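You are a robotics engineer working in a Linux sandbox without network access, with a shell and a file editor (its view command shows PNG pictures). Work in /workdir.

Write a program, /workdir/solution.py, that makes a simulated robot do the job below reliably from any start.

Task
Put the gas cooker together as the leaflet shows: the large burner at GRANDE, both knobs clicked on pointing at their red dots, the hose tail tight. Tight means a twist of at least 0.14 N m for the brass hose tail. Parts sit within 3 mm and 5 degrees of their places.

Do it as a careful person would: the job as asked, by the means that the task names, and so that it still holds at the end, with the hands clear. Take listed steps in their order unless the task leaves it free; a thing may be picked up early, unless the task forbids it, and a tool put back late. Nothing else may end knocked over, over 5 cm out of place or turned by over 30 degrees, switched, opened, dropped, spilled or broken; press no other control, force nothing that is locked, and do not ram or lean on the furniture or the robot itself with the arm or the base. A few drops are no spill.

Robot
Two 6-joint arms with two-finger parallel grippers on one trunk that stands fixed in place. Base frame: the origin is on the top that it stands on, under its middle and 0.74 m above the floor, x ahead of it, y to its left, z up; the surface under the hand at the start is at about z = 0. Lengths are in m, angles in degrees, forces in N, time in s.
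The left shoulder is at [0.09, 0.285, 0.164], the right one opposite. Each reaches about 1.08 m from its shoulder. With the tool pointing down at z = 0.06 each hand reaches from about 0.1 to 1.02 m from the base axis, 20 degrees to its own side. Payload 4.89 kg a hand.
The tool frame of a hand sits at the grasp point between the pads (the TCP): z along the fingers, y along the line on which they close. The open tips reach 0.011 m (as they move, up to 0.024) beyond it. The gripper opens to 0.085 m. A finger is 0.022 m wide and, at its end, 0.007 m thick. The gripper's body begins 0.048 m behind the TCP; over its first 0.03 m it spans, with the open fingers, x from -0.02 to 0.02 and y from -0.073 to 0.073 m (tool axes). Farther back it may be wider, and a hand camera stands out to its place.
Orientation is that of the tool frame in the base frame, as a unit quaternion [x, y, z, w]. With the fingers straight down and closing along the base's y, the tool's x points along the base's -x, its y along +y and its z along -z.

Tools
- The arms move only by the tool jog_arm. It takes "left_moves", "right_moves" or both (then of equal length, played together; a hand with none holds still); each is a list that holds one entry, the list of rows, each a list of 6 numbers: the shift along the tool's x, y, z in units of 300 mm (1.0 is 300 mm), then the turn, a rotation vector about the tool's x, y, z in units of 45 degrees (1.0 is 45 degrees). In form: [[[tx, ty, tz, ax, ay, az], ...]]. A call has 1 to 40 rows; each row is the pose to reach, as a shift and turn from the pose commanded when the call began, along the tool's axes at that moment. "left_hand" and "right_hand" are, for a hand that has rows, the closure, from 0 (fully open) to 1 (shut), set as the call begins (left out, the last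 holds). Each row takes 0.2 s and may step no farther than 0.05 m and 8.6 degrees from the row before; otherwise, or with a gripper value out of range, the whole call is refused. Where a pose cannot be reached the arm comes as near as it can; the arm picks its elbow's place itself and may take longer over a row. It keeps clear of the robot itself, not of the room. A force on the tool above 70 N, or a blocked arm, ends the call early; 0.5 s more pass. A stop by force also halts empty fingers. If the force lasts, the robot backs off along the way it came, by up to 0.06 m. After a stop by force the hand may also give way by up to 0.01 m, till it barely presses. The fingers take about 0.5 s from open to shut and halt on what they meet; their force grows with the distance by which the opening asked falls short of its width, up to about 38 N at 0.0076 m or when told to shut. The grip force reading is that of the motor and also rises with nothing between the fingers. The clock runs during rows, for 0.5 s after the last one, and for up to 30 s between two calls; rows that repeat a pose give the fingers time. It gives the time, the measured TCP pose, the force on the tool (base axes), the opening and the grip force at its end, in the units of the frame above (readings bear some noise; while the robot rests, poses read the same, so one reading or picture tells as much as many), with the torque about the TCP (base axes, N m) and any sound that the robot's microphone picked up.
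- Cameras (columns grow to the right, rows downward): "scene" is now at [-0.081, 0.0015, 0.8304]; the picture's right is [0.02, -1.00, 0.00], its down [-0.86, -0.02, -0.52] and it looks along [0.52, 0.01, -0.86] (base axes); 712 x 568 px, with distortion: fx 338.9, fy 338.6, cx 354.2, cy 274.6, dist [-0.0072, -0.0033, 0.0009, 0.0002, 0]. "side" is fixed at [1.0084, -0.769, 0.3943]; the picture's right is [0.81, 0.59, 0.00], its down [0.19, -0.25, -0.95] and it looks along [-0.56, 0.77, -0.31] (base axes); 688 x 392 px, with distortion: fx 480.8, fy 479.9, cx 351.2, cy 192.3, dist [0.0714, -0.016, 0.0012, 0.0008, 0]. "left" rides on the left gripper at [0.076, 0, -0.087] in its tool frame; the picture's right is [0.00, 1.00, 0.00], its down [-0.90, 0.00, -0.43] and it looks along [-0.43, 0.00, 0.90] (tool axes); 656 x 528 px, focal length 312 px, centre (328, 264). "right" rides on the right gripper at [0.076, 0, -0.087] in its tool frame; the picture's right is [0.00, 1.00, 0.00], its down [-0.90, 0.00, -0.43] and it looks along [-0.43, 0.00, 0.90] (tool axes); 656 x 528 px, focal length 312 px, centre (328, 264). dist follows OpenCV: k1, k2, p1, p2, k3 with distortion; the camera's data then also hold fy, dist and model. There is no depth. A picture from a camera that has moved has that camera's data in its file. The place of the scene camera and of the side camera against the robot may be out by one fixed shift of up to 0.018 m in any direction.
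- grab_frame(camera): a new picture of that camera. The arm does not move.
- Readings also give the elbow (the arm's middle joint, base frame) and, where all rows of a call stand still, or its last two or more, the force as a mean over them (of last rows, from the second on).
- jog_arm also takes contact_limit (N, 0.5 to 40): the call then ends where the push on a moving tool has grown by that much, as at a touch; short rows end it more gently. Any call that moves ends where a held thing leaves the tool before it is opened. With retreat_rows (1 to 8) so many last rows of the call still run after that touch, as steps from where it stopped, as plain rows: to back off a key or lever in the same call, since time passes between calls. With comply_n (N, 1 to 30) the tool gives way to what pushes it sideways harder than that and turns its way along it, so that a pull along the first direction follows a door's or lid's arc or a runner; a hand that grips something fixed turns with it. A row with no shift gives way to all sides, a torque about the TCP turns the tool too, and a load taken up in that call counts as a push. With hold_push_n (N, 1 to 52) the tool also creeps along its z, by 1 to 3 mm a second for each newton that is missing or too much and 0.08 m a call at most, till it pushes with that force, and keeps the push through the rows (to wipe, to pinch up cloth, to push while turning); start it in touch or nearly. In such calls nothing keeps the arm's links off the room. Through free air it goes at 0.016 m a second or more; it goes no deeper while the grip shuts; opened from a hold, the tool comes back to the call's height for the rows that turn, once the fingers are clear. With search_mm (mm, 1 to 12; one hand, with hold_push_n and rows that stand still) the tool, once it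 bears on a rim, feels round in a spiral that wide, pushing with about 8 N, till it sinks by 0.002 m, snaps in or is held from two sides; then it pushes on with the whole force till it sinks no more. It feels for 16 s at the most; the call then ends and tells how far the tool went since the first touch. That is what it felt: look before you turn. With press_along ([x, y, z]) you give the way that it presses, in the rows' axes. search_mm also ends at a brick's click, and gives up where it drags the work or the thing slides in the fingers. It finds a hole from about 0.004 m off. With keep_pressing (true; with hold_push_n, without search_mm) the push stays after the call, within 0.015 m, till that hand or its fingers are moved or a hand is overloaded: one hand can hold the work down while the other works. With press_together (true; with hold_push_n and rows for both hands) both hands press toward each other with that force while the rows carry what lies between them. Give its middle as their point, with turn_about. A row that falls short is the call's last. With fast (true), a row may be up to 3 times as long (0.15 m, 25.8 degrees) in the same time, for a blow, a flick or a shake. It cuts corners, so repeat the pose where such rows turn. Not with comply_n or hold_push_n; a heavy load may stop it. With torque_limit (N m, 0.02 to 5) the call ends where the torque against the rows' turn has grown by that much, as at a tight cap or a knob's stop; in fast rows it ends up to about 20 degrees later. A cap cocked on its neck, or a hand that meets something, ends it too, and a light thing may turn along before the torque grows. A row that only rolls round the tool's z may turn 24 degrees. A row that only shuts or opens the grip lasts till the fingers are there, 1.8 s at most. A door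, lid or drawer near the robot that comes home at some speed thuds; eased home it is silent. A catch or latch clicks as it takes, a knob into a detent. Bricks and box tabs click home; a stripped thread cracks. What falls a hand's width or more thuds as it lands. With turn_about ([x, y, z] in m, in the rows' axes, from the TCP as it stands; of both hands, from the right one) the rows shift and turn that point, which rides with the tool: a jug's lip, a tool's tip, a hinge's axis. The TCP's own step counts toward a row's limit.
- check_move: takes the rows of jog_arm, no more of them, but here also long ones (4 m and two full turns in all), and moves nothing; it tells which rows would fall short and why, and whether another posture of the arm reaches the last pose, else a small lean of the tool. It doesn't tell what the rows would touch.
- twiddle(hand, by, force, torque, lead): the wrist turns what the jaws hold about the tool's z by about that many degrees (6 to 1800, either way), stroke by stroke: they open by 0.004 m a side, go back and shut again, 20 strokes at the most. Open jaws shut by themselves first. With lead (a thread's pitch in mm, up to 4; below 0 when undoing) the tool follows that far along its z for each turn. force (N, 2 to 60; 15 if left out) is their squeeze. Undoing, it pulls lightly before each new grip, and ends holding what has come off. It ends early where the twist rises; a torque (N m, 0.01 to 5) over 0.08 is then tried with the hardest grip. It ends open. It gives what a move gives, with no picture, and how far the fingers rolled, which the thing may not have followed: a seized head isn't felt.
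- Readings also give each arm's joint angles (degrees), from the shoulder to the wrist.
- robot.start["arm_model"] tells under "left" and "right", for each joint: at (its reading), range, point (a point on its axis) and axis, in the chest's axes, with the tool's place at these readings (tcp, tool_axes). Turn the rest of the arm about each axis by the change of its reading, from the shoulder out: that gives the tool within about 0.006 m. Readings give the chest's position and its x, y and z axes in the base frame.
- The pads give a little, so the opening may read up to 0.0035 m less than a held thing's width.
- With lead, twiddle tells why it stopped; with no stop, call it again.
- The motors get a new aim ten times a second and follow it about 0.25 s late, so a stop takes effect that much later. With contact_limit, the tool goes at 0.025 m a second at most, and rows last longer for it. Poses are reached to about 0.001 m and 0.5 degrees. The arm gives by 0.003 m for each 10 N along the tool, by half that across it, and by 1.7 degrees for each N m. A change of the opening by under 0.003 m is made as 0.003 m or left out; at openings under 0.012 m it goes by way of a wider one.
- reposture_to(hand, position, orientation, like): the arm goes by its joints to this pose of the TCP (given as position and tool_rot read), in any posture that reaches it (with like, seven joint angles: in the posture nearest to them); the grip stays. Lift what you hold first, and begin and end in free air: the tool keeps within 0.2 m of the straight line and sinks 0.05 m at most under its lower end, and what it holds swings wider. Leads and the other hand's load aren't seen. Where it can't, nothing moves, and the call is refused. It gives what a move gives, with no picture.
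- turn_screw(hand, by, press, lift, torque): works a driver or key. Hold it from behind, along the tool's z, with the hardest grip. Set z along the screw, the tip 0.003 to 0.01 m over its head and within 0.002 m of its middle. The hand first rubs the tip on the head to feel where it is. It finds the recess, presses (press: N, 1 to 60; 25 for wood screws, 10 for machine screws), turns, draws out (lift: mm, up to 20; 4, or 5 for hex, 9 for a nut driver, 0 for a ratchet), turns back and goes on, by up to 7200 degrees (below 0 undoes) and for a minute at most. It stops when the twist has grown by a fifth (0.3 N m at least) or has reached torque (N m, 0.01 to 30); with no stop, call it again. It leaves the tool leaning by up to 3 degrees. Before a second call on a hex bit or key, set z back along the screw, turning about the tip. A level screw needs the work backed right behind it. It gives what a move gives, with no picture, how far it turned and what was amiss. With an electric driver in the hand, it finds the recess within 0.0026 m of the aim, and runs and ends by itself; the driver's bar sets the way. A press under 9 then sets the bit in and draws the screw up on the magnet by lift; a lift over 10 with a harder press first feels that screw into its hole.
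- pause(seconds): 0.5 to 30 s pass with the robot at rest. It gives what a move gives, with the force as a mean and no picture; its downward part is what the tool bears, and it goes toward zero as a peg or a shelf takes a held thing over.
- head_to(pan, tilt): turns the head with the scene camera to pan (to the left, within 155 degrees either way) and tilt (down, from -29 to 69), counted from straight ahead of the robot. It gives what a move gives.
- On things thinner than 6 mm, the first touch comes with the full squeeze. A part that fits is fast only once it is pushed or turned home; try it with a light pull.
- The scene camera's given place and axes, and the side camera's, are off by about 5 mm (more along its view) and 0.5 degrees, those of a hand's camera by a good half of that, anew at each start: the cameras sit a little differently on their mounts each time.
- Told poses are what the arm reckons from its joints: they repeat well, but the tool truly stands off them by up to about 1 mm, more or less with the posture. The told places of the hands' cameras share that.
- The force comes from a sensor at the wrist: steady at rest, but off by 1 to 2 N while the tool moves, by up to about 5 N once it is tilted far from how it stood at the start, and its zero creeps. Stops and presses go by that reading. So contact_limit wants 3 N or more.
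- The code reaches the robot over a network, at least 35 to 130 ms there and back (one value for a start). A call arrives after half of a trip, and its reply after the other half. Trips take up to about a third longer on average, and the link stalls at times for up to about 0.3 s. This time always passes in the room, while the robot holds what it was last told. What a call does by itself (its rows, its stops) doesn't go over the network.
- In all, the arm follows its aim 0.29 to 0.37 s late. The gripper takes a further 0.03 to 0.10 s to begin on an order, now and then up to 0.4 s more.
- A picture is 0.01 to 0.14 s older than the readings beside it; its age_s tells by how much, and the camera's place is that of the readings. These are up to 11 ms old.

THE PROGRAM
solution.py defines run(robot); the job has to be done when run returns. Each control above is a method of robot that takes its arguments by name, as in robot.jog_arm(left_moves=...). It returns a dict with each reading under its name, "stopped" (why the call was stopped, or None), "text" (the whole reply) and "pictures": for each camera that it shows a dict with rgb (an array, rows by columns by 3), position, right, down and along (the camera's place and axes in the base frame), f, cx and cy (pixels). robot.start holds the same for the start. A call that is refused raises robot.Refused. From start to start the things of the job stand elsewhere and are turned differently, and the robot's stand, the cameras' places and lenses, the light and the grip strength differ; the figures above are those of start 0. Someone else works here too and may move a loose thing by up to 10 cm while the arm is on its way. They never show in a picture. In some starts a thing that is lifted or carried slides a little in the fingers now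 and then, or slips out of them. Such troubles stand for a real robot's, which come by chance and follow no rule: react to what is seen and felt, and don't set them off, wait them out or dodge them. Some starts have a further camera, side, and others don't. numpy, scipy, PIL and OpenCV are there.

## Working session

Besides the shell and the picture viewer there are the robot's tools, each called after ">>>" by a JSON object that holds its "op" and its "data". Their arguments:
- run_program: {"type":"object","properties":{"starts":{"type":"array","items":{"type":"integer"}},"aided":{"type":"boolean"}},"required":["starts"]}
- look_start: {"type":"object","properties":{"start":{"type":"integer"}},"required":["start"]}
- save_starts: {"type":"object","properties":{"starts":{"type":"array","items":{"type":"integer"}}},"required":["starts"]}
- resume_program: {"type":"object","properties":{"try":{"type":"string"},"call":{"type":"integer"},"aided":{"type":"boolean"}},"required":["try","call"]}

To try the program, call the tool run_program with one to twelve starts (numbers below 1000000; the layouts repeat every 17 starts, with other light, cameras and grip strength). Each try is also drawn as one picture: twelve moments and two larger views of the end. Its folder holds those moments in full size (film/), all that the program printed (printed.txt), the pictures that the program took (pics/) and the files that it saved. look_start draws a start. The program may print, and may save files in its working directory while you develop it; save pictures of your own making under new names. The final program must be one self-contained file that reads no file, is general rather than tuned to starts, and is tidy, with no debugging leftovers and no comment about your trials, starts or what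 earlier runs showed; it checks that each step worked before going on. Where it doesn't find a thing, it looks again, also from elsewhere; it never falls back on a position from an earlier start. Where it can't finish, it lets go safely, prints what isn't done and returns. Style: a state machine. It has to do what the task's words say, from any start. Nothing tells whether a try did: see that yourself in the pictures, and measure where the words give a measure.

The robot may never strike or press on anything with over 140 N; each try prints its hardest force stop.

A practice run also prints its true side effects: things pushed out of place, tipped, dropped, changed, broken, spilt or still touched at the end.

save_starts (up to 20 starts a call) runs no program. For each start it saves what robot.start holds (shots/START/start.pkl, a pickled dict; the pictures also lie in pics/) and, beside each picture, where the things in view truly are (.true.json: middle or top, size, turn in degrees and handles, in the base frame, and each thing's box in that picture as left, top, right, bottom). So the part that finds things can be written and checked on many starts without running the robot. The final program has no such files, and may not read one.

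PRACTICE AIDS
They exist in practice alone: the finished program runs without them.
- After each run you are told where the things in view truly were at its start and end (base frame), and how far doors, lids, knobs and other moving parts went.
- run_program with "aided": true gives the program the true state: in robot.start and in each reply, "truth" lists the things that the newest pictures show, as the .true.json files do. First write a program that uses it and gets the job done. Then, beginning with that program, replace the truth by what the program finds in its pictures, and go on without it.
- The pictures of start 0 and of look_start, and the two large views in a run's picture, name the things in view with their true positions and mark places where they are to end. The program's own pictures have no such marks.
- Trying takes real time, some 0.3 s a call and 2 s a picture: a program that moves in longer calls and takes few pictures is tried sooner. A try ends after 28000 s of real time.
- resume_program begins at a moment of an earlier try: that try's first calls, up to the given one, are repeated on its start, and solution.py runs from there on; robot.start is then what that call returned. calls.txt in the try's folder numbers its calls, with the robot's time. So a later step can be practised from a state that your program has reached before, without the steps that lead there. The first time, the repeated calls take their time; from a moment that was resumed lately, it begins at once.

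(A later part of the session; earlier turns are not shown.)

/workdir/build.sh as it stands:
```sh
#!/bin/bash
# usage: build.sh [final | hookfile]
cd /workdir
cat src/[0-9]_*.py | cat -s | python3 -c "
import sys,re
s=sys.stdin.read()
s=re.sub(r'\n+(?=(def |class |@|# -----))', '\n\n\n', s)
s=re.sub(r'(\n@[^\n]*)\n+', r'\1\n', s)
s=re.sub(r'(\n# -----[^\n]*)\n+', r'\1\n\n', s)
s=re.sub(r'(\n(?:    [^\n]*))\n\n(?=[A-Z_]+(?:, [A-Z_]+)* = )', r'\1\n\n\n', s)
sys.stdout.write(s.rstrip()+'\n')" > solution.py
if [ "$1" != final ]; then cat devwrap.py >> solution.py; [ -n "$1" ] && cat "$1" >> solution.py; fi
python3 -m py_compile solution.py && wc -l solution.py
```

```bash
cd /workdir && cat src/5_parts.py src/6_scene.py
```

```text
# ---------------------------------------------------------------- the parts and how they are taken

LEANS = (0, 8, -8, 15, -15, 22, -22, 30, -30)
ALL_ROUND = range(0, 360, 15)


@dataclass(eq=False)
class Grip:
    pose: np.ndarray  # of the tool, in the part's frame
    width: float
    opening: float
    cost: float


def grips(width, heights, azimuths=ALL_ROUND, offsets=((0, 0),), leans=LEANS):
    """Ways to take a part, the plainest first: the finger tips at a height, leaning about the closing line."""
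    ways = []
    for height, azimuth, offset, lean, gap in itertools.product(heights, azimuths, offsets, leans, (16, 9)):
        pose = turn(z=azimuth) @ shift(*offset, height) @ DOWN @ turn(y=lean) @ shift(z=-tip_reach(width))
        ways.append(Grip(pose, width, width + gap, (lean / 10) ** 2 + 1.5 * abs(height - heights[0]) + 2 * (gap < 16)))
    return sorted(ways, key=lambda way: way.cost)


@dataclass(eq=False)
class Part(Thing):
    name: str = ""
    side: int = CHICO
    seat: np.ndarray = None  # its place, in the cooker's frame
    entry: float = 0.0  # how far above its place it can first touch
    grips: list = None
    base: "Part" = None  # the part that it is set into, if that is not the cooker
    stage: np.ndarray = None  # a spot on the cooker where it is to be set down for the time being
    fitted: bool = False
    attempts: int = 0
    failed_grips: list = field(default_factory=list)

    @property
    def target(self):
        return self.seat if self.stage is None else self.stage

    @property
    def middle(self):
        return carried(self.pose, self.shape.edges[:, :3].mean(0))


def leaflet_steps():
    """The parts in the order of the leaflet, a list for each of its steps."""
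    dishes, heads, rings, caps, supports, knobs = [], [], [], [], [], []
    for side, size in ((GRANDE, "large"), (CHICO, "small")):
        r = BURNER_RADIUS[side]

        def part(name, shape, place, height, entry, ways, base=None):
            return Part(shape, None, name.format(size), side, shift(*place[side], height), entry, ways, base)

        dishes.append(part("the {} burner's drip dish", DISH, SOCKET, 66, 8,
                           grips(4.3, (5.5, 7, 8.5), offsets=((0, 49.9), (0, -49.9)))))
        heads.append(part("the {} burner head", HEAD[side], SOCKET, 67, 7, grips(2 * r, (11, 14))))
        rings.append(part("the {} flame ring", RING[side], SOCKET, 84, 6, grips(2 * r, (7, 9)), heads[-1]))
        caps.append(part("the {} burner cap", CAP[side], SOCKET, 93, 6,
                         grips(2 * r + 2, (4.5, 6, 7.5, 9)), rings[-1]))
        supports.append(part("the {} burner's pan support", SUPPORT, SOCKET, 66, 12,
                             grips(5, (44, 46.5), range(45, 360, 90), ((41, 0), (-41, 0)))))
        knobs.append(part("the {} burner's knob", KNOB, SPINDLE, 68, 11.5,
                          grips(12, (12.3,), (90, -90), leans=(0, 8, -8))))
    tail = Part(TAIL, None, "the hose tail", CHICO, shift(*INLET, 68), 10, grips(22.8, (3.5, 6), leans=(0,)))
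    return [dishes, heads[::-1], rings, caps[::-1], supports, knobs, [tail]]


def attitudes(shape, fineness=1):
    """The upright attitudes to try for a shape whose turn is unknown."""
    spacing = 360 if not shape.period else np.degrees(6 / shape.size) / fineness
    return [turn(z=yaw) for yaw in np.arange(0, shape.period or 1, spacing)]


# ---------------------------------------------------------------- what stands where

FLAT = (10, 10, 0.01, 0.01, 0.01, 3)  # the slack of a thing that stands on the table
STAGES = ((0, 70), (0, -25), (140, -75), (-140, -75))  # free spots on the cooker's plate
PAD_MARGIN, BODY_MARGIN, ARM_MARGIN = 4.0, 10.0, 25.0


def crowding(gaps, margin):
    """A cost for the least of some gaps: 0 from the margin on, 16 at a touch."""
    return 16 * max(0.0, 1 - gaps.min() / margin) ** 2


class Scene:
    """The things on the table, as far as they have been found."""

    def __init__(self):
        self.cooker, self.leaflet = Thing(COOKER), Thing(LEAFLET)
        self.trays = {side: Thing(TRAY) for side in (-1, 1)}
        self.parts = [part for parts in leaflet_steps() for part in parts]
        self.mistaken = []

    def known(self):
        things = [TRUNK, self.cooker, self.leaflet, *self.trays.values(), *self.parts]
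        return [thing for thing in things if thing.pose is not None]

    def missing(self):
        return [part for part in self.parts if part.pose is None]

    def gaps(self, points, without=None, reach=15.0):
        """How far each point is from the nearest thing, where that is less than reach."""
        gaps = points[:, 2].copy()
        for thing in self.known():
            near = norm(points - thing.pose[:3, 3], axis=1) < thing.shape.size + reach
            if thing is not without and near.any():
                gaps[near] = np.minimum(gaps[near], thing.distance(points[near]))
        return gaps

    def places(self, middle, radius, spacing):
        """Where a loose part could stand near a point: on the table, in a tray or on the cooker."""
        places = grid((middle[0] - radius, middle[0] + radius), (middle[1] - radius, middle[1] + radius), [3], spacing)
        places = places[norm(places[:, :2] - middle[:2], axis=1) <= radius]
        on_plate = (np.abs(carried(inv(self.cooker.pose), places)[:, :2]) < (180, 110)).all(1)
        places[on_plate, 2] = PLATE_TOP + 1
        return places

    def seat_of(self, part):
        """Where a part is to go, centred on the part that takes it."""
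        seat = self.cooker.pose @ part.target
        if part.base and part.stage is None:
            seat[:2, 3] = part.base.middle[:2]
        return seat

    def misfit(self, part):
        """How far a part is off its place: sideways, in height, in tilt and in turn."""
        off = inv(self.cooker.pose @ part.target) @ part.pose
        twist = wrapped(yaw_of(off), part.shape.period) if part.shape.period else 0.0
        return np.array([norm(off[:2, 3]), off[2, 3], tilt_of(off), twist])

    def free_stage(self, part):
        """The nearest spot on the cooker's plate with room for a part."""
        def awkwardness(stage):
            spot = self.cooker.pose @ stage
            rooms = [apart(spot, other.pose) - other.shape.size for other in self.parts
                     if other is not part and other.pose is not None]
            return max(0, 70 - min(rooms)) + abs(spot[1, 3]) / 30 + abs(spot[0, 3] - 480) / 30

        return min((shift(*spot, PLATE_TOP) for spot in STAGES), key=awkwardness)

    def in_the_way(self, slide):
        """The things that the leaflet would meet if it slid so far along y."""
        rim = carried(self.leaflet.pose, np.vstack([frame((-193, 0), (-210, 210), z, 8)[:, :3] for z in (2, 9)]))
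        swept = np.vstack([rim + (0, y, 0) for y in np.linspace(0, slide, int(abs(slide) / 10) + 2)])
        return [thing for thing in self.known() if thing is not self.leaflet
                and thing.distance(swept).min() < min(thing.distance(rim).min() - 1, 22 if isinstance(thing, Part) else 4)]

    # -- finding things in pictures

    def find_cooker(self, view):
        if view.camera.white is None:
            plate = view.pixels(carried(inv(view.pose), grid((400, 600), (-200, 200), [PLATE_TOP], 8)))
            colours = sampled(view.image, plate[None])[0]
            view.camera.white = np.median(colours[colours[:, 2] >= np.percentile(colours[:, 2], 65)], axis=0)
        found = scan(COOKER, view, grid((320, 700), (-320, 320), [0], 8), attitudes(COOKER, 0.4), 8)
        guesses = [Thing(COOKER, pose @ turn(z=flip)) for pose in found for flip in (0, 180)]
        score, best = best_fit(guesses, [view], FLAT, self.fitted(), (10, 6, 3))
        if score > 0.3:
            self.move_cooker(best.pose)
        return score > 0.3

    def fitted(self):
        return [part for part in self.parts if part.fitted]

    def move_cooker(self, pose):
        for part in self.fitted():
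            part.pose = pose @ inv(self.cooker.pose) @ part.pose
        self.cooker.pose = pose

    def follow_cooker(self, view, others):
        """Brings the cooker's pose up to date from a close picture. Tells whether it is still about there."""
        score, cooker = best_fit([Thing(COOKER, self.cooker.pose)], [view], (1.5, 1.5, 0.01, 0.01, 0.01, 0.2),
                                 [thing for thing in others if thing is not self.cooker], (4, 2.5, 1.5))
        if score > 0.3:
            self.move_cooker(cooker.pose)
        return score > 0.3

    def find_fixture(self, thing, view, places, turns):
        """Finds the leaflet or a tray; one that the picture doesn't show well is left as it was."""
        guesses = [Thing(thing.shape, pose) for pose in scan(thing.shape, view, places, turns, 6)]
        score, best = best_fit(guesses, [view], FLAT, [self.cooker], (8, 5, 3))
        if score > 0.4:
            thing.pose = best.pose
        return score > 0.4

    def find_leaflet(self, view):
        turns = [turn(z=yaw) for yaw in range(-36, 37, 3)]
        return self.find_fixture(self.leaflet, view, grid((160, 420), (-220, 220), [0], 6), turns)

    def find_tray(self, side, view):
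        places = grid((330, 640), sorted((120 * side, 600 * side)), [0], 6)
        self.find_fixture(self.trays[side], view, places, attitudes(TRAY, 0.6))

    def is_taken(self, thing, by_other_than=None):
        """Whether a sighting is really something else that is known to be there."""
        others = [(part.shape, part.middle) for part in self.parts if part.pose is not None and part is not by_other_than]
        others += [(shape, place) for shape, place in self.mistaken if shape is thing.shape]
        middle = carried(thing.pose, thing.shape.edges[:, :3].mean(0))
        buried = self.cooker.distance(carried(thing.pose, np.array([[0.0, 0.0, 12.0]])))[0] < -1
        return buried or any(norm(middle - place) < 0.6 * min(shape.size, thing.shape.size, 30) + 8
                             for shape, place in others)

    def sightings(self, shape, view, places, turns, spacing, count):
        """Likely poses of a shape in one picture, with their scores."""
        others = [thing for thing in self.known() if thing.shape is not shape]
        slack = (3, 3, 2, 3, 3, 8 if shape.period else 0.01)
        return [best_fit([Thing(shape, pose)], [view], slack, others, (3, 1.5))
                for pose in scan(shape, view, places, turns, spacing, count)]

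    def find_missing(self, view, middle, radius):
        places = self.places(middle, radius, 3)
        sightings = [sighting for shape in {part.shape for part in self.missing()}
                     for sighting in self.sightings(shape, view, places, attitudes(shape), 3, 4)]
        for score, thing in sorted(sightings, key=lambda sighting: -sighting[0]):
            takers = [part for part in self.missing() if part.shape is thing.shape]
            if takers and score > (0.25 if thing.shape is TAIL else 0.52) and not self.is_taken(thing):
                takers[0].pose = thing.pose

    def sort_pairs(self):
        """Gives each burner the dish, support and knob that were laid out with its head."""
        large_head = next(part for part in self.parts if part.shape is HEAD[GRANDE])
        for shape in (DISH, SUPPORT, KNOB):
            pair = sorted((part for part in self.parts if part.shape is shape), key=lambda part: part.side)
            poses = sorted((part.pose for part in pair), key=lambda pose: apart(pose, large_head.pose))
            for part, pose in zip(pair, poses):
                part.pose = pose

    def sight(self, part, view):
        """Finds a part in a close picture: where it was, else round about. Tells whether it is there."""
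        x, y, z = part.pose[:3, 3]
        near = grid((x - 9, x + 9), (y - 9, y + 9), [z], 1), [shift(-x, -y, -z) @ part.pose], 1, 1
        wide = self.places(np.array([x, y]), 140, 2), attitudes(part.shape, 1.5), 2, 3
        for search in (near, wide):
            for score, thing in sorted(self.sightings(part.shape, view, *search), key=lambda sighting: -sighting[0]):
                if score > 0.4 and (search is near or not self.is_taken(thing, part)):
                    part.pose = thing.pose
                    return True
        return False

    def measure(self, part, views):
        """Fits a part, tilt and all, to close pictures from different sides. Gives the score."""
        middle = part.shape.edges[:, :3].mean(0)
        tilts = [np.eye(4)] + [turn(*(12 * axis)) for axis in dots(1, 0, 6)]
        guesses = [Thing(part.shape, part.pose @ shift(*middle) @ tilt @ shift(*-middle)) for tilt in tilts]
        others = [thing for thing in self.known() if thing is not part]
        slack = (3, 3, 3, 8, 8, 5 if part.shape.period else 0.01)
        score, best = best_fit(guesses, views, slack, others, (4, 2.5, 1.5))
        part.pose = best.pose
        return score
```

```bash
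cd /workdir && cat src/7_motion.py
```

```text
# ---------------------------------------------------------------- moving among the things

CAMERA_IN_TOOL = np.array([76.0, 0.0, -87.0])
APPROACH_HEIGHT = 45.0
CRUISE_HEIGHTS = (0, 110, 140, 170, 210, 260, 320, 400)
LEAFLET_OPENING = 34.0
UPPER_BALLS = len(LINK_BALLS[0]) + len(LINK_BALLS[1])
JOINT_WEIGHTS = np.array([1.0, 1.0, 1.0, 2.0, 2.0, 1.0])


class Pilot:
    """Plans and makes the moves of one hand at a time, while the other one rests."""

    def __init__(self, link, scene):
        self.scene = scene
        self.hands = {name: Hand(link, name) for name in ("right", "left")}
        self.hand = self.hands["right"]
        self.load = None  # the part in the fingers
        self.hold = None  # its pose in the tool's frame

    def other(self, hand):
        return self.hands["left" if hand.name == "right" else "right"]

    def use(self, hand):
        """Sends the other hand to rest and goes on with this one."""
        self.hand = self.other(hand)
        if apart(self.hand.tool, self.hand.rest) > 20:
            self.travel(self.hand.rest, FULL_OPENING)
        self.hand = hand

    def risk(self, tool, opening, without=None, posture=None):
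        """The cost of a pose of the tool for coming near to things; endless where it can't be reached."""
        posture = self.hand.posture(tool) if posture is None else posture
        if posture is None:
            return np.inf
        pads, rest = (carried(tool, skin) for skin in gripper_skin(round(opening)))
        arm, other = self.hand.body(posture), self.other(self.hand)
        other_arm = other_body(other, tuple(other.tool.ravel().round(1)))
        between = norm(arm[:, None, :3] - other_arm[:, :3], axis=2) - arm[:, 3:] - other_arm[:, 3]
        gaps = self.scene.gaps(np.r_[pads, rest], without)
        return (crowding(gaps[:len(pads)], PAD_MARGIN) + crowding(gaps[len(pads):], BODY_MARGIN)
                + crowding(self.scene.gaps(arm[:, :3], without, reach=80) - arm[:, 3], BODY_MARGIN)
                + crowding(between, ARM_MARGIN))

    def effort(self, tool):
        """How far the joints are from a pose of the tool, in degrees."""
        here, there = self.hand.posture(self.hand.tool, spare=-5), self.hand.posture(tool)
        return np.inf if there is None else norm((there - here) * JOINT_WEIGHTS)

    def route(self, start, end):
        """The postures from one pose to another, or None where there is no way."""
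        first, last = self.hand.posture(start, spare=-5), self.hand.posture(end, spare=0)
        if first is None or last is None:
            return None
        return np.linspace(first, last, int(norm(last - first) / 0.6) + 2)[1:]

    def route_risk(self, postures, opening):
        worst = 0.0
        for posture in postures[::-4]:
            tool = self.hand.tool_at(posture)
            risk = self.risk(tool, opening, self.load, posture)
            if self.load:
                load = carried(tool @ self.hold, np.r_[self.load.shape.edges[::4, :3], np.zeros((1, 3))])
                risk += crowding(self.scene.gaps(load, self.load), BODY_MARGIN + 4)
            worst = max(worst, risk + crowding(self.scene.gaps(carried(tool, np.array([[0, 0, 20.0]])), self.load), 15))
        return worst

    def travel(self, goal, opening=None):
        """Rises as far as is needed, crosses over and comes down to a pose."""
        hand, start = self.hand, self.hand.tool
        plans = []
        for height in CRUISE_HEIGHTS:
            top, over = (shift(z=max(0, height - pose[2, 3])) @ pose for pose in (start, goal))
            postures = self.route(top, over)
            if postures is not None:
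                risk = self.route_risk(postures, max(hand.opening, opening or 0))
                plans.append((risk + height / 100, top, postures))
                if risk < 0.5:
                    break
        if not plans:
            raise Trouble("there is no way to a pose")
        _, top, postures = min(plans, key=lambda plan: plan[0])
        if apart(start, top) > 1:
            hand.straight(top)
        hand.follow([hand.tool_at(posture) for posture in postures], opening)
        if apart(hand.tool, goal) > 2:
            hand.straight(goal)

    def look_at(self, point, distance, slant=0.0, yaws=range(0, 360, 30)):
        """Takes a picture of a point from a distance, as nearly at a slant to the vertical as the things allow."""
        options = []
        for yaw, tilt in itertools.product(yaws, (-14, -2, 11, 24, 37)):
            attitude = turn(z=yaw) @ DOWN @ turn(y=tilt)
            sight = carried(turn(y=-11), np.array([0, 0, distance]))
            tool = shift(*(point - carried(attitude, CAMERA_IN_TOOL + sight))) @ attitude
            line = np.linspace(carried(tool, CAMERA_IN_TOOL), point, 30)[:22]
            hidden = 10 * (self.scene.gaps(line).min() < 5)
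            options.append((((11 - tilt - slant) / 12) ** 2 + self.effort(tool) / 100 + hidden, tool))
        cost, tool = cheapest(options, lambda tool, _: self.risk(shift(z=-12) @ tool, FULL_OPENING))
        if cost > 40:
            raise Trouble("there is no pose to look from")
        self.travel(tool, FULL_OPENING)
        self.hand.jog(np.zeros((1, 6)))
        return self.hand.look()

    def choose_setting(self, part, hold, opening):
        """The cost and the pose of the tool for setting a part, held so, into its place."""
        seat = self.scene.seat_of(part)
        goals = [seat @ turn(z=yaw) @ inv(hold) for yaw in range(0, 360, part.shape.period or 30)]

        def risk(goal, _):
            return (self.risk(goal, opening, part) + self.risk(shift(z=part.entry + APPROACH_HEIGHT) @ goal, opening, part)
                    + 3 * (self.hand.posture(goal, spare=100 if part.shape is TAIL else 15) is None))

        return cheapest([(self.effort(goal) / 150, goal) for goal in goals], risk)

    def choose_grip(self, part, haste):
        """The grip that keeps best clear of things, both where the part lies and where it goes."""
        def risk(grip, bound):
            tool = part.pose @ grip.pose
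            cost = self.effort(tool) * haste
            cost += sum(12 for failed in part.failed_grips if norm(step_between(failed, tool)) < 25)
            for lift, opening, without in ((0, grip.opening, None), (0, grip.width, part),
                                           (APPROACH_HEIGHT / 2, grip.opening, part), (APPROACH_HEIGHT, grip.opening, part)):
                if cost < bound:
                    cost += self.risk(shift(z=lift) @ tool, opening, without) * (1 if lift == 0 else 0.5)
            return cost + (self.choose_setting(part, inv(grip.pose), grip.width + 9)[0] if cost < bound else 0)

        return cheapest([(grip.cost, grip) for grip in part.grips], risk)

    def choose_leaflet_grip(self, slide):
        """The hand, and the pose of its tool, for taking the leaflet by its upper edge and sliding it along y."""
        def risk(option, _):
            self.hand, tool = option
            poses = tool @ shift(z=-APPROACH_HEIGHT), tool, shift(y=slide) @ tool, shift(y=slide) @ tool @ shift(z=-APPROACH_HEIGHT)
            return sum(self.risk(pose, LEAFLET_OPENING, leaflet) for pose in poses)

        leaflet, working = self.scene.leaflet, self.hand
        options = []
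        for hand, along, slant, half_turn in itertools.product(self.hands.values(), range(0, 191, 10), (0, 15, -15, 30), (0, 180)):
            edge = leaflet.pose @ BOARD @ shift(BOARD_LENGTH - 12, along * hand.side, 1.5)
            tool = edge @ turn(z=slant * hand.side) @ turn(y=-90) @ turn(z=90 + half_turn) @ shift(z=-12)
            options.append((along / 100 + abs(slant) / 10, (hand, tool)))
        cost, option = cheapest(options, risk)
        self.hand = working
        if cost > 30:
            raise Trouble("there is no way to take the leaflet")
        return option


class Reach:
    """How the arms' upper links would stand with the tool at a point: upright, or leaning a little where it may."""

    def __init__(self, hands, point, may_lean):
        leans = [np.eye(4)] + [turn(*(15 * axis)) for axis in dots(1, 0, 8) if may_lean]
        self.bodies = {}
        for hand in hands:
            postures = [(1.5 * (k > 0), hand.posture(shift(*point) @ lean @ DOWN)) for k, lean in enumerate(leans)]
            self.bodies[hand] = [(cost, hand.body(posture)[:UPPER_BALLS]) for cost, posture in postures if posture is not None]

    def hindrance(self, hand, leaflet):
        """A cost for how much the leaflet would be in that arm's way."""
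        return min((cost + crowding(leaflet.distance(body[:, :3]) - body[:, 3], BODY_MARGIN)
                    for cost, body in self.bodies[hand]), default=1000)


class Errand:
    """The fetching of one part: which hand can do it with the leaflet at a given pose."""

    def __init__(self, pilot, part):
        self.part, self.hands = part, list(pilot.hands.values())
        may_lean = part.shape not in (KNOB, TAIL)
        seat = pilot.scene.cooker.pose @ part.seat
        self.taking, self.setting = (Reach(self.hands, pose[:3, 3] + (0, 0, 30), may_lean) for pose in (part.pose, seat))
        self.middle = (part.pose[1, 3] + seat[1, 3]) / 2

    def best_way(self, leaflet):
        """The cost, the hand that takes the part, and whether it must pass it to the other one."""
        ways = []
        for taker, setter in itertools.product(self.hands, repeat=2):
            cost = self.taking.hindrance(taker, leaflet) + self.setting.hindrance(setter, leaflet)
            ways.append((cost + 8 * (taker is not setter) - taker.side * self.middle / 200, taker, taker is not setter))
        return min(ways, key=lambda way: way[0])


@functools.lru_cache(maxsize=4)
def other_body(hand, tool):
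    posture = hand.posture(hand.tool, spare=-5)
    return np.r_[hand.body(posture), [[*hand.tool[:3, 3], 60]]]


def cheapest(options, further_cost):
    """The (cost, option) with the least cost, once further_cost(option, bound) is added to each."""
    best = np.inf, None
    for cost, option in sorted(options, key=lambda entry: entry[0]):
        if cost >= best[0] - 0.3:
            break
        total = cost + further_cost(option, best[0] - cost)
        if total < best[0]:
            best = total, option
    return best
```

```bash
cd /workdir && cat src/8_task.py
```

```text
# ---------------------------------------------------------------- the job

MAX_ATTEMPTS, MAX_SLIDES = 7, 8
TAIL_TORQUE = 0.2
SEARCH_POINTS = ((500, 340), (310, 340), (480, 60), (480, 560), (230, 480), (640, 250))


class State(enum.Enum):
    SURVEY = enum.auto()
    NEXT = enum.auto()
    SLIDE = enum.auto()
    FIND = enum.auto()
    APPROACH = enum.auto()
    TAKE = enum.auto()
    CARRY = enum.auto()
    SET = enum.auto()
    CLICK = enum.auto()
    SCREW = enum.auto()
    RELEASE = enum.auto()
    CHECK = enum.auto()
    RECOVER = enum.auto()
    LEAVE = enum.auto()
    END = enum.auto()


class Assembly:
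    """The state machine. Each state is the method of its name, which gives the next state."""

    def __init__(self, robot):
        self.link, self.scene = Link(robot), Scene()
        self.pilot = Pilot(self.link, self.scene)
        self.part = self.grip = self.origin = None
        self.views = []
        self.leaflet_home = None  # its y at the start
        self.slide_by, self.slides, self.troubles = 0.0, 0, 0

    @property
    def hand(self):
        return self.pilot.hand

    def run(self):
        state = State.SURVEY
        while state is not State.END:
            try:
                state = getattr(self, state.name.lower())()
            except Trouble as trouble:
                print(f"{self.part.name if self.part else 'the survey'}: {trouble}")
                self.troubles += 1
                if isinstance(trouble, Dropped):
                    self.lose_load()
                state = State.RECOVER

    # -- finding out where things are

    def survey(self):
        for hand in self.pilot.hands.values():
            self.pilot.use(hand)
            view = self.overlook()
            self.calibrate()
            self.scene.find_leaflet(view)
        self.search()
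        self.scene.sort_pairs()
        self.leaflet_home = self.scene.leaflet.pose[1, 3]
        return State.NEXT

    def overlook(self):
        """Finds the cooker and the leaflet from high above."""
        for x, y in ((450, 30), (520, 60), (410, 90)):
            view = self.pilot.look_at(np.array([x, y * self.hand.side, PLATE_TOP]), 450, yaws=[0])
            if self.scene.find_cooker(view) and self.scene.find_leaflet(view):
                return view
        raise Trouble("the cooker or the leaflet is not to be seen")

    def calibrate(self):
        """Learns how the hand's camera sits on its mount, from close pictures of the cooker."""
        cooker, side = self.scene.cooker, self.hand.side
        near = side * np.sign(cooker.pose[1, 0] or 1)
        aims = [((70 * near, 20), 200, 12, -90), ((45 * near, -50), 170, 24, 0), ((0, 0), 300, -12, 45),
                ((70 * near, 30), 170, 24, 90), ((40 * near, 0), 210, 0, 160)]
        views = [self.pilot.look_at(carried(cooker.pose, np.array([*aim, PLATE_TOP])), distance, slant,
                                    [side * (yaw + more) for more in (0, -20, 20)])
                 for aim, distance, slant, yaw in aims]
        fitted = Thing(COOKER, cooker.pose)
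        refine(fitted, views, (5, 5, 0.01, 0.01, 0.01, 1), self.scene.fitted(), (14, 10, 6, 4, 2.5, 1.5, 1.5),
               mount_slack=(3, 3, 3, 0.4, 0.4, 0.4))
        if match(fitted, views) < 0.4:
            self.hand.camera.mount = np.eye(4)
            raise Trouble("the pictures of the cooker don't agree")
        self.scene.move_cooker(fitted.pose)

    def search(self):
        """Looks over the table, a stretch at a time, till no part is missing."""
        for number, (x, y) in enumerate(SEARCH_POINTS):
            for hand in (self.hand, self.pilot.other(self.hand)):
                if self.scene.missing():
                    self.pilot.use(hand)
                    point = np.array([x, y * hand.side, 0.0])
                    view = self.pilot.look_at(point, 400, yaws=[0, 30, -30, 60, -60])
                    if number == 0:
                        self.scene.find_tray(hand.side, view)
                    self.scene.find_missing(view, point, 300)
        if self.scene.missing():
            self.scene.mistaken.clear()
            raise Trouble("not to be seen: " + ", ".join(part.name for part in self.scene.missing()))

    # -- one part after the other

    def next(self):
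        """Chooses what comes next: the leaflet's next part, or whatever has to make room for it."""
        scene = self.scene
        waiting = [part for part in scene.parts if not part.fitted]
        self.part = waiting[0] if waiting else None
        self.search()
        errands = [Errand(self.pilot, part) for part in waiting]
        self.slide_by = self.choose_slide(errands) if self.slides < MAX_SLIDES else 0
        obstacles = [thing for thing in scene.in_the_way(self.slide_by) if thing in waiting]
        if abs(self.slide_by) > 8 and not obstacles:
            return State.SLIDE
        if not waiting:
            return State.LEAVE
        self.part = (obstacles or waiting)[0]
        _, hand, passes_on = errands[waiting.index(self.part)].best_way(scene.leaflet)
        self.part.stage = scene.free_stage(self.part) if obstacles or passes_on else None
        self.pilot.use(hand)
        return State.FIND

    def choose_slide(self, errands):
        """How far to slide the leaflet along y: out of the arms' way, and in the end back to where it stood."""
        scene = self.scene
        if not errands:
            return self.leaflet_home - scene.leaflet.pose[1, 3]
        if errands[0].best_way(scene.leaflet)[0] < 9:
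            return 0

        def cost(slide):
            leaflet = Thing(LEAFLET, shift(y=slide) @ scene.leaflet.pose)
            obstacles = sum(6 if isinstance(thing, Part) else 1000 for thing in scene.in_the_way(slide))
            costs = [errand.best_way(leaflet)[0] for errand in errands]
            return costs[0] + sum(costs) + obstacles + abs(slide) / 40 + 4 * (slide != 0)

        return min(range(-200, 201, 10), key=cost)

    def slide(self):
        """Takes the leaflet by its upper edge and slides it along the table."""
        self.slides += 1
        leaflet = self.scene.leaflet
        hand, grip = self.pilot.choose_leaflet_grip(self.slide_by)
        self.pilot.use(hand)
        self.pilot.travel(grip @ shift(z=-APPROACH_HEIGHT), LEAFLET_OPENING)
        hand.settle(grip @ shift(z=-APPROACH_HEIGHT))
        try:
            if hand.straight(grip, stride=4.5, contact_limit=4):
                raise Trouble("the fingers met the leaflet")
            hand.grip(0)
            start = hand.tool
            hand.straight(shift(y=self.slide_by) @ start, stride=5, contact_limit=8)
            leaflet.pose = hand.tool @ inv(start) @ leaflet.pose
        finally:
            hand.grip(LEAFLET_OPENING)
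            hand.straight(hand.tool @ shift(z=-APPROACH_HEIGHT), stride=15)
        self.overlook()
        return State.NEXT

    def find(self):
        """Takes a close look at the part from above."""
        part = self.part
        view = self.pilot.look_at(part.middle, 150 + part.shape.size)
        if not self.scene.sight(part, view):
            self.scene.mistaken.append((part.shape, part.middle))
            part.pose = None
            raise Trouble("it is not where it was seen")
        self.views = [view]
        return State.APPROACH

    def approach(self):
        """Goes to just above the part and looks once more, to see how it lies and that it has not been moved."""
        part = self.part
        cost, self.grip = self.pilot.choose_grip(part, haste=0.005)
        for _ in range(4):
            if self.grip is None:
                raise Trouble("there is no way to take it")
            self.pilot.travel(shift(z=APPROACH_HEIGHT) @ part.pose @ self.grip.pose, self.grip.opening)
            view, expected = self.hand.look(), part.pose
            if not self.scene.sight(part, view) or apart(expected, part.pose) > 8:
                raise Trouble("it has been moved")
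            self.views.append(view)
            if self.scene.measure(part, self.views) < 0.35:
                raise Trouble("the pictures of it don't agree")
            cost, self.grip = self.pilot.choose_grip(part, haste=0.1)
            if self.grip and norm(step_between(self.hand.tool, part.pose @ self.grip.pose)[3:]) < 10:
                return State.TAKE
        raise Trouble("there is no way to take it")

    def take(self):
        part, grip, hand = self.part, self.grip, self.hand
        goal = part.pose @ grip.pose
        part.failed_grips.append(goal)
        hand.straight(shift(z=APPROACH_HEIGHT - 5) @ goal, grip.opening)
        hand.settle(shift(z=APPROACH_HEIGHT - 5) @ goal)
        if hand.straight(goal, stride=4.5, contact_limit=5) and apart(hand.tool, goal) > 1.5:
            raise Trouble("the fingers met something")
        hand.grip(0)
        if not max(grip.width - 3.5, 2) < hand.opening < grip.width + 2.5:
            hand.grip(grip.opening)
            raise Trouble("the fingers did not close on it")
        self.pilot.load, self.pilot.hold, self.origin = part, inv(grip.pose), hand.tool
        hand.straight(shift(z=20) @ hand.tool, stride=8)
        part.failed_grips.pop()
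        return State.CARRY

    def carry(self):
        """Brings the part over its place, a little to one side so that the camera sees both."""
        part, pilot = self.part, self.pilot
        _, goal = pilot.choose_setting(part, pilot.hold, self.grip.width + 9)
        if goal is None:
            raise Trouble("its place can't be reached")
        aside = 0 if part.shape in (DISH, SUPPORT) else -22
        pilot.travel(shift(aside * goal[0, 0], aside * goal[1, 0], part.entry + 26) @ goal)
        return State.SET

    def set(self):
        """Sees how the part lies in the fingers and where its place is, and lowers it till it bears."""
        part, pilot, hand, scene = self.part, self.pilot, self.hand, self.scene
        view = hand.look()
        self.see_hold(view)
        if not scene.follow_cooker(view, scene.known()):
            self.overlook()
            return State.CARRY
        if part.base and part.stage is None:
            refine(part.base, [view], (0.5, 0.5, 0.01, 0.01, 0.01, 0.01), scene.known(), (2.5, 1.5))
        seat = scene.seat_of(part)
        twist = yaw_of(inv(seat) @ part.pose)
        goal = seat @ turn(z=twist - (wrapped(twist, part.shape.period) if part.shape.period else 0)) @ inv(pilot.hold)
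        hand.settle(shift(z=part.entry + 4) @ goal, stride=12)
        hand.straight(shift(z=-2.5) @ goal, stride=2.5, contact_limit=5)
        fastening = {KNOB: State.CLICK, TAIL: State.SCREW}.get(part.shape) if part.stage is None else None
        allowed = {State.CLICK: 4.0, State.SCREW: 8.8}.get(fastening, 1.5)
        if self.height_left() > allowed:
            hand.press(8, search_mm=3)
        if self.height_left() > allowed:
            part.attempts += 1
            hand.straight(shift(z=part.entry + 15) @ hand.tool, stride=8)
            if part.attempts % 3 == 0:
                raise Trouble("it does not go into its place")
            return State.CARRY
        return fastening or State.RELEASE

    def see_hold(self, view):
        """Measures the part's pose in the fingers, where it may have slid or swung."""
        part, pilot, tool = self.part, self.pilot, self.hand.tool
        slack = (1.5, 1.5, 1.5, 3, 3, 2 if part.shape.period else 0.01)
        pads = shift(z=tip_reach(self.hand.opening) - 4)
        slips = [shift(x, 0, z) @ pads @ turn(y=swing) @ inv(pads)
                 for x, z, swing in itertools.product((0, -3, 3), (0, 3, 6), (0, -8, 8))]
        score, best = best_fit([Thing(part.shape, tool @ slip @ pilot.hold) for slip in slips], [view], slack, (), (5, 3, 1.5))
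        if score < 0.25:
            raise Trouble("it is not seen in the fingers")
        part.pose, pilot.hold = best.pose, inv(tool) @ best.pose

    def height_left(self):
        self.part.pose = self.hand.tool @ self.pilot.hold
        return self.scene.misfit(self.part)[1]

    def click(self):
        """Pushes a knob down its spindle, harder and harder, till it snaps home."""
        self.link.sounds.clear()
        for force in (20, 32, 42, 52):
            self.hand.press(force)
            if any("snap" in sound or "click" in sound for sound in self.link.sounds):
                return State.RELEASE
        raise Trouble("it did not click")

    def screw(self):
        """Screws the hose tail on till it is tight."""
        for _ in range(4):
            reply = self.link.call("twiddle", hand=self.hand.name, by=1800, lead=1.25, torque=TAIL_TORQUE)
            print(reply["text"])
            if reply["stopped"]:
                break
        return State.RELEASE

    def release(self):
        part, hand = self.part, self.hand
        self.height_left()
        self.pilot.load = None
        hand.grip(self.grip.width + 10)
        hand.straight(shift(z=APPROACH_HEIGHT) @ hand.tool, stride=12)
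        return State.CHECK

    def check(self):
        """Sees that the part sits in its place."""
        part = self.part
        self.hand.grip(FULL_OPENING)
        view = self.hand.look()
        others = [thing for thing in self.scene.known() if thing is not part]
        self.scene.follow_cooker(view, self.scene.known())
        seated = self.scene.seat_of(part) @ turn(z=yaw_of(inv(self.scene.seat_of(part)) @ part.pose))
        slack = (1.5, 1.5, 1.5, 3, 3, 3 if part.shape.period else 0.01)
        score, best = best_fit([Thing(part.shape, pose) for pose in (part.pose, seated)], [view], slack, others, (4, 2.5, 1.5))
        part.pose = best.pose
        if score < 0.3 or (np.abs(self.scene.misfit(part)) > (2.2, 2.0, 3.5, 3.5)).any():
            raise Trouble("it does not sit in its place")
        part.fitted, part.stage = part.stage is None, None
        return State.NEXT

    # -- when something goes wrong, and at the end

    def lose_load(self):
        if self.pilot.load:
            x, y = (self.hand.tool @ self.pilot.hold)[:2, 3]
            self.part.pose = shift(*self.scene.places(np.array([x, y]), 1, 1)[0])
        self.pilot.load = None

    def put_back(self):
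        """Sets the held part down where it was taken from."""
        hand = self.hand
        self.pilot.travel(shift(z=30) @ self.origin)
        hand.straight(shift(z=-1) @ self.origin, stride=4, contact_limit=4)
        self.part.pose = hand.tool @ self.pilot.hold
        self.pilot.load = None
        hand.grip(self.grip.opening)

    def recover(self):
        if self.part:
            self.part.attempts += 1
        if self.troubles > 40 or (self.part and self.part.attempts > MAX_ATTEMPTS) or (
                self.leaflet_home is None and self.troubles > 3):
            return State.LEAVE
        if self.pilot.load:
            self.put_back()
        if self.hand.tool[2, 3] < 160:
            self.hand.straight(shift(z=APPROACH_HEIGHT) @ self.hand.tool, stride=15)
        return State.SURVEY if self.leaflet_home is None else State.NEXT

    def leave(self):
        """Lets go, takes the hands away and tells what is not done."""
        for action in (self.put_back if self.pilot.load else None, lambda: self.pilot.use(self.pilot.other(self.hand))):
            try:
                if action:
                    action()
            except Trouble as trouble:
                print(f"while leaving: {trouble}")
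        undone = [part.name for part in self.scene.parts if not part.fitted]
        print("Not done: " + ", ".join(undone) if undone else "The cooker is put together.")
        return State.END


def run(robot):
    Assembly(robot).run()
```

```bash
cd /workdir && ./build.sh && python3 -c "import solution" && rm -f log.txt; ls runs
```

```text
1545 solution.py
002_start0
003_start0
004_start0
005_start0
006_start0
007_start0
008_start0
009_start0
010_start0
010_start1
010_start10
010_start11
010_start2
010_start3
010_start4
010_start5
010_start6
010_start7
010_start8
010_start9
```

>>> {"op": "run_program", "data": {"starts": [1]}}

```text
start 1: the program crashed; ended at 376 s after 262 calls; force stops 0; side effects: gs grate large is still touched; picture: runs/011_start1/film.png
truly, at the start (base frame, m): gas cooker body middle [0.5, -0.044, 0.04], turned 89.0 degrees; steel drip dish middle [0.541, -0.385, 0.01], turned 81.0 degrees; large burner head middle [0.525, -0.285, 0.017], turned 90.0 degrees; large brass flame ring middle [0.443, -0.285, 0.012], turned 90.0 degrees; large black burner cap middle [0.251, -0.292, 0.007], turned 142.0 degrees; black pan support middle [0.405, -0.404, 0.031], turned 90.0 degrees; steel drip dish middle [0.563, 0.326, 0.01], turned 91.0 degrees; small burner head middle [0.51, 0.183, 0.016], turned -101.0 degrees; small brass flame ring middle [0.452, 0.208, 0.012], turned 91.0 degrees; small black burner cap middle [0.35, 0.209, 0.013], turned 75.0 degrees; black pan support middle [0.411, 0.326, 0.031], turned 91.0 degrees; black cooker knob middle [0.605, -0.28, 0.015], turned 70.0 degrees; black cooker knob middle [0.614, 0.207, 0.015], turned 111.0 degrees; brass hose tail middle [0.635, 0.266, 0.023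], turned 91.0 degrees; small burner tray middle [0.493, 0.284, 0.007], turned 91.0 degrees; gas cooker leaflet middle [0.177, -0.012, 0.133], turned 87.0 degrees
truly, at the end (base frame, m): gas cooker body middle [0.5, -0.044, 0.04], turned 89.0 degrees; steel drip dish middle [0.489, -0.132, 0.072], turned 111.0 degrees; large burner head middle [0.489, -0.132, 0.079], turned 119.0 degrees; large brass flame ring middle [0.488, -0.131, 0.092], turned 120.0 degrees; large black burner cap middle [0.488, -0.132, 0.1], turned 172.0 degrees; black pan support middle [0.404, -0.404, 0.051], turned 90.0 degrees; steel drip dish middle [0.492, 0.044, 0.072], turned 60.0 degrees; small burner head middle [0.491, 0.045, 0.079], turned -131.0 degrees; small brass flame ring middle [0.491, 0.045, 0.092], turned 61.0 degrees; small black burner cap middle [0.49, 0.045, 0.1], turned 74.0 degrees; black pan support middle [0.411, 0.326, 0.031], turned 91.0 degrees; black cooker knob middle [0.605, -0.28, 0.015], turned 70.0 degrees; black cooker knob middle [0.614, 0.207, 0.015], turned 111.0 degrees; brass hose tail middle [0.635, 0.266, 0.023], turned 91.0 degrees; large burner tray middle [0.485, -0.36, 0.007], turned 90.0 degrees; brown mailer left inner wall middle [0.27, -0.589, -0.18], turned to 0.0 degrees (shut 90.0, open 0.0)
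truly, parts that move: brown mailer left inner wall turns from 90 (shut) to 0 (open) degrees: 0 at the start, 0 to 0 on the way, 0 at the end
solution.py:589: RuntimeWarning: invalid value encountered in arccos
  elbow = np.arccos((reach ** 2 - UPPER_ARM ** 2 - FOREARM ** 2) / (2 * UPPER_ARM * FOREARM))
Traceback (most recent call last):
  File "solution.py", line 1540, in run
    try: a.run()
         ~~~~~^^
  File "solution.py", line 1182, in run
    state = getattr(self, state.name.lower())()
  File "solution.py", line 1527, in g
    try: r=f(self)
           ~^^^^^^
  File "solution.py", line 1355, in carry
    pilot.travel(shift(aside * goal[0, 0], aside * goal[1, 0], part.entry + 26) @ goal)
    ~~~~~~~~~~~~^^^^^^^^^^^^^^^^^^^^^^^^^^^^^^^^^^^^^^^^^^^^^^^^^^^^^^^^^^^^^^^^^^^^^^^
  File "solution.py", line 1008, in travel
    postures = self.route(top, over)
  File "solution.py", line 989, in route
    return np.linspace(first, last, int(norm(last - first) / 0.6) + 2)[1:]
                                    ~~~^^^^^^^^^^^^^^^^^^^^^^^^^^
ValueError: cannot convert float NaN to integer
```

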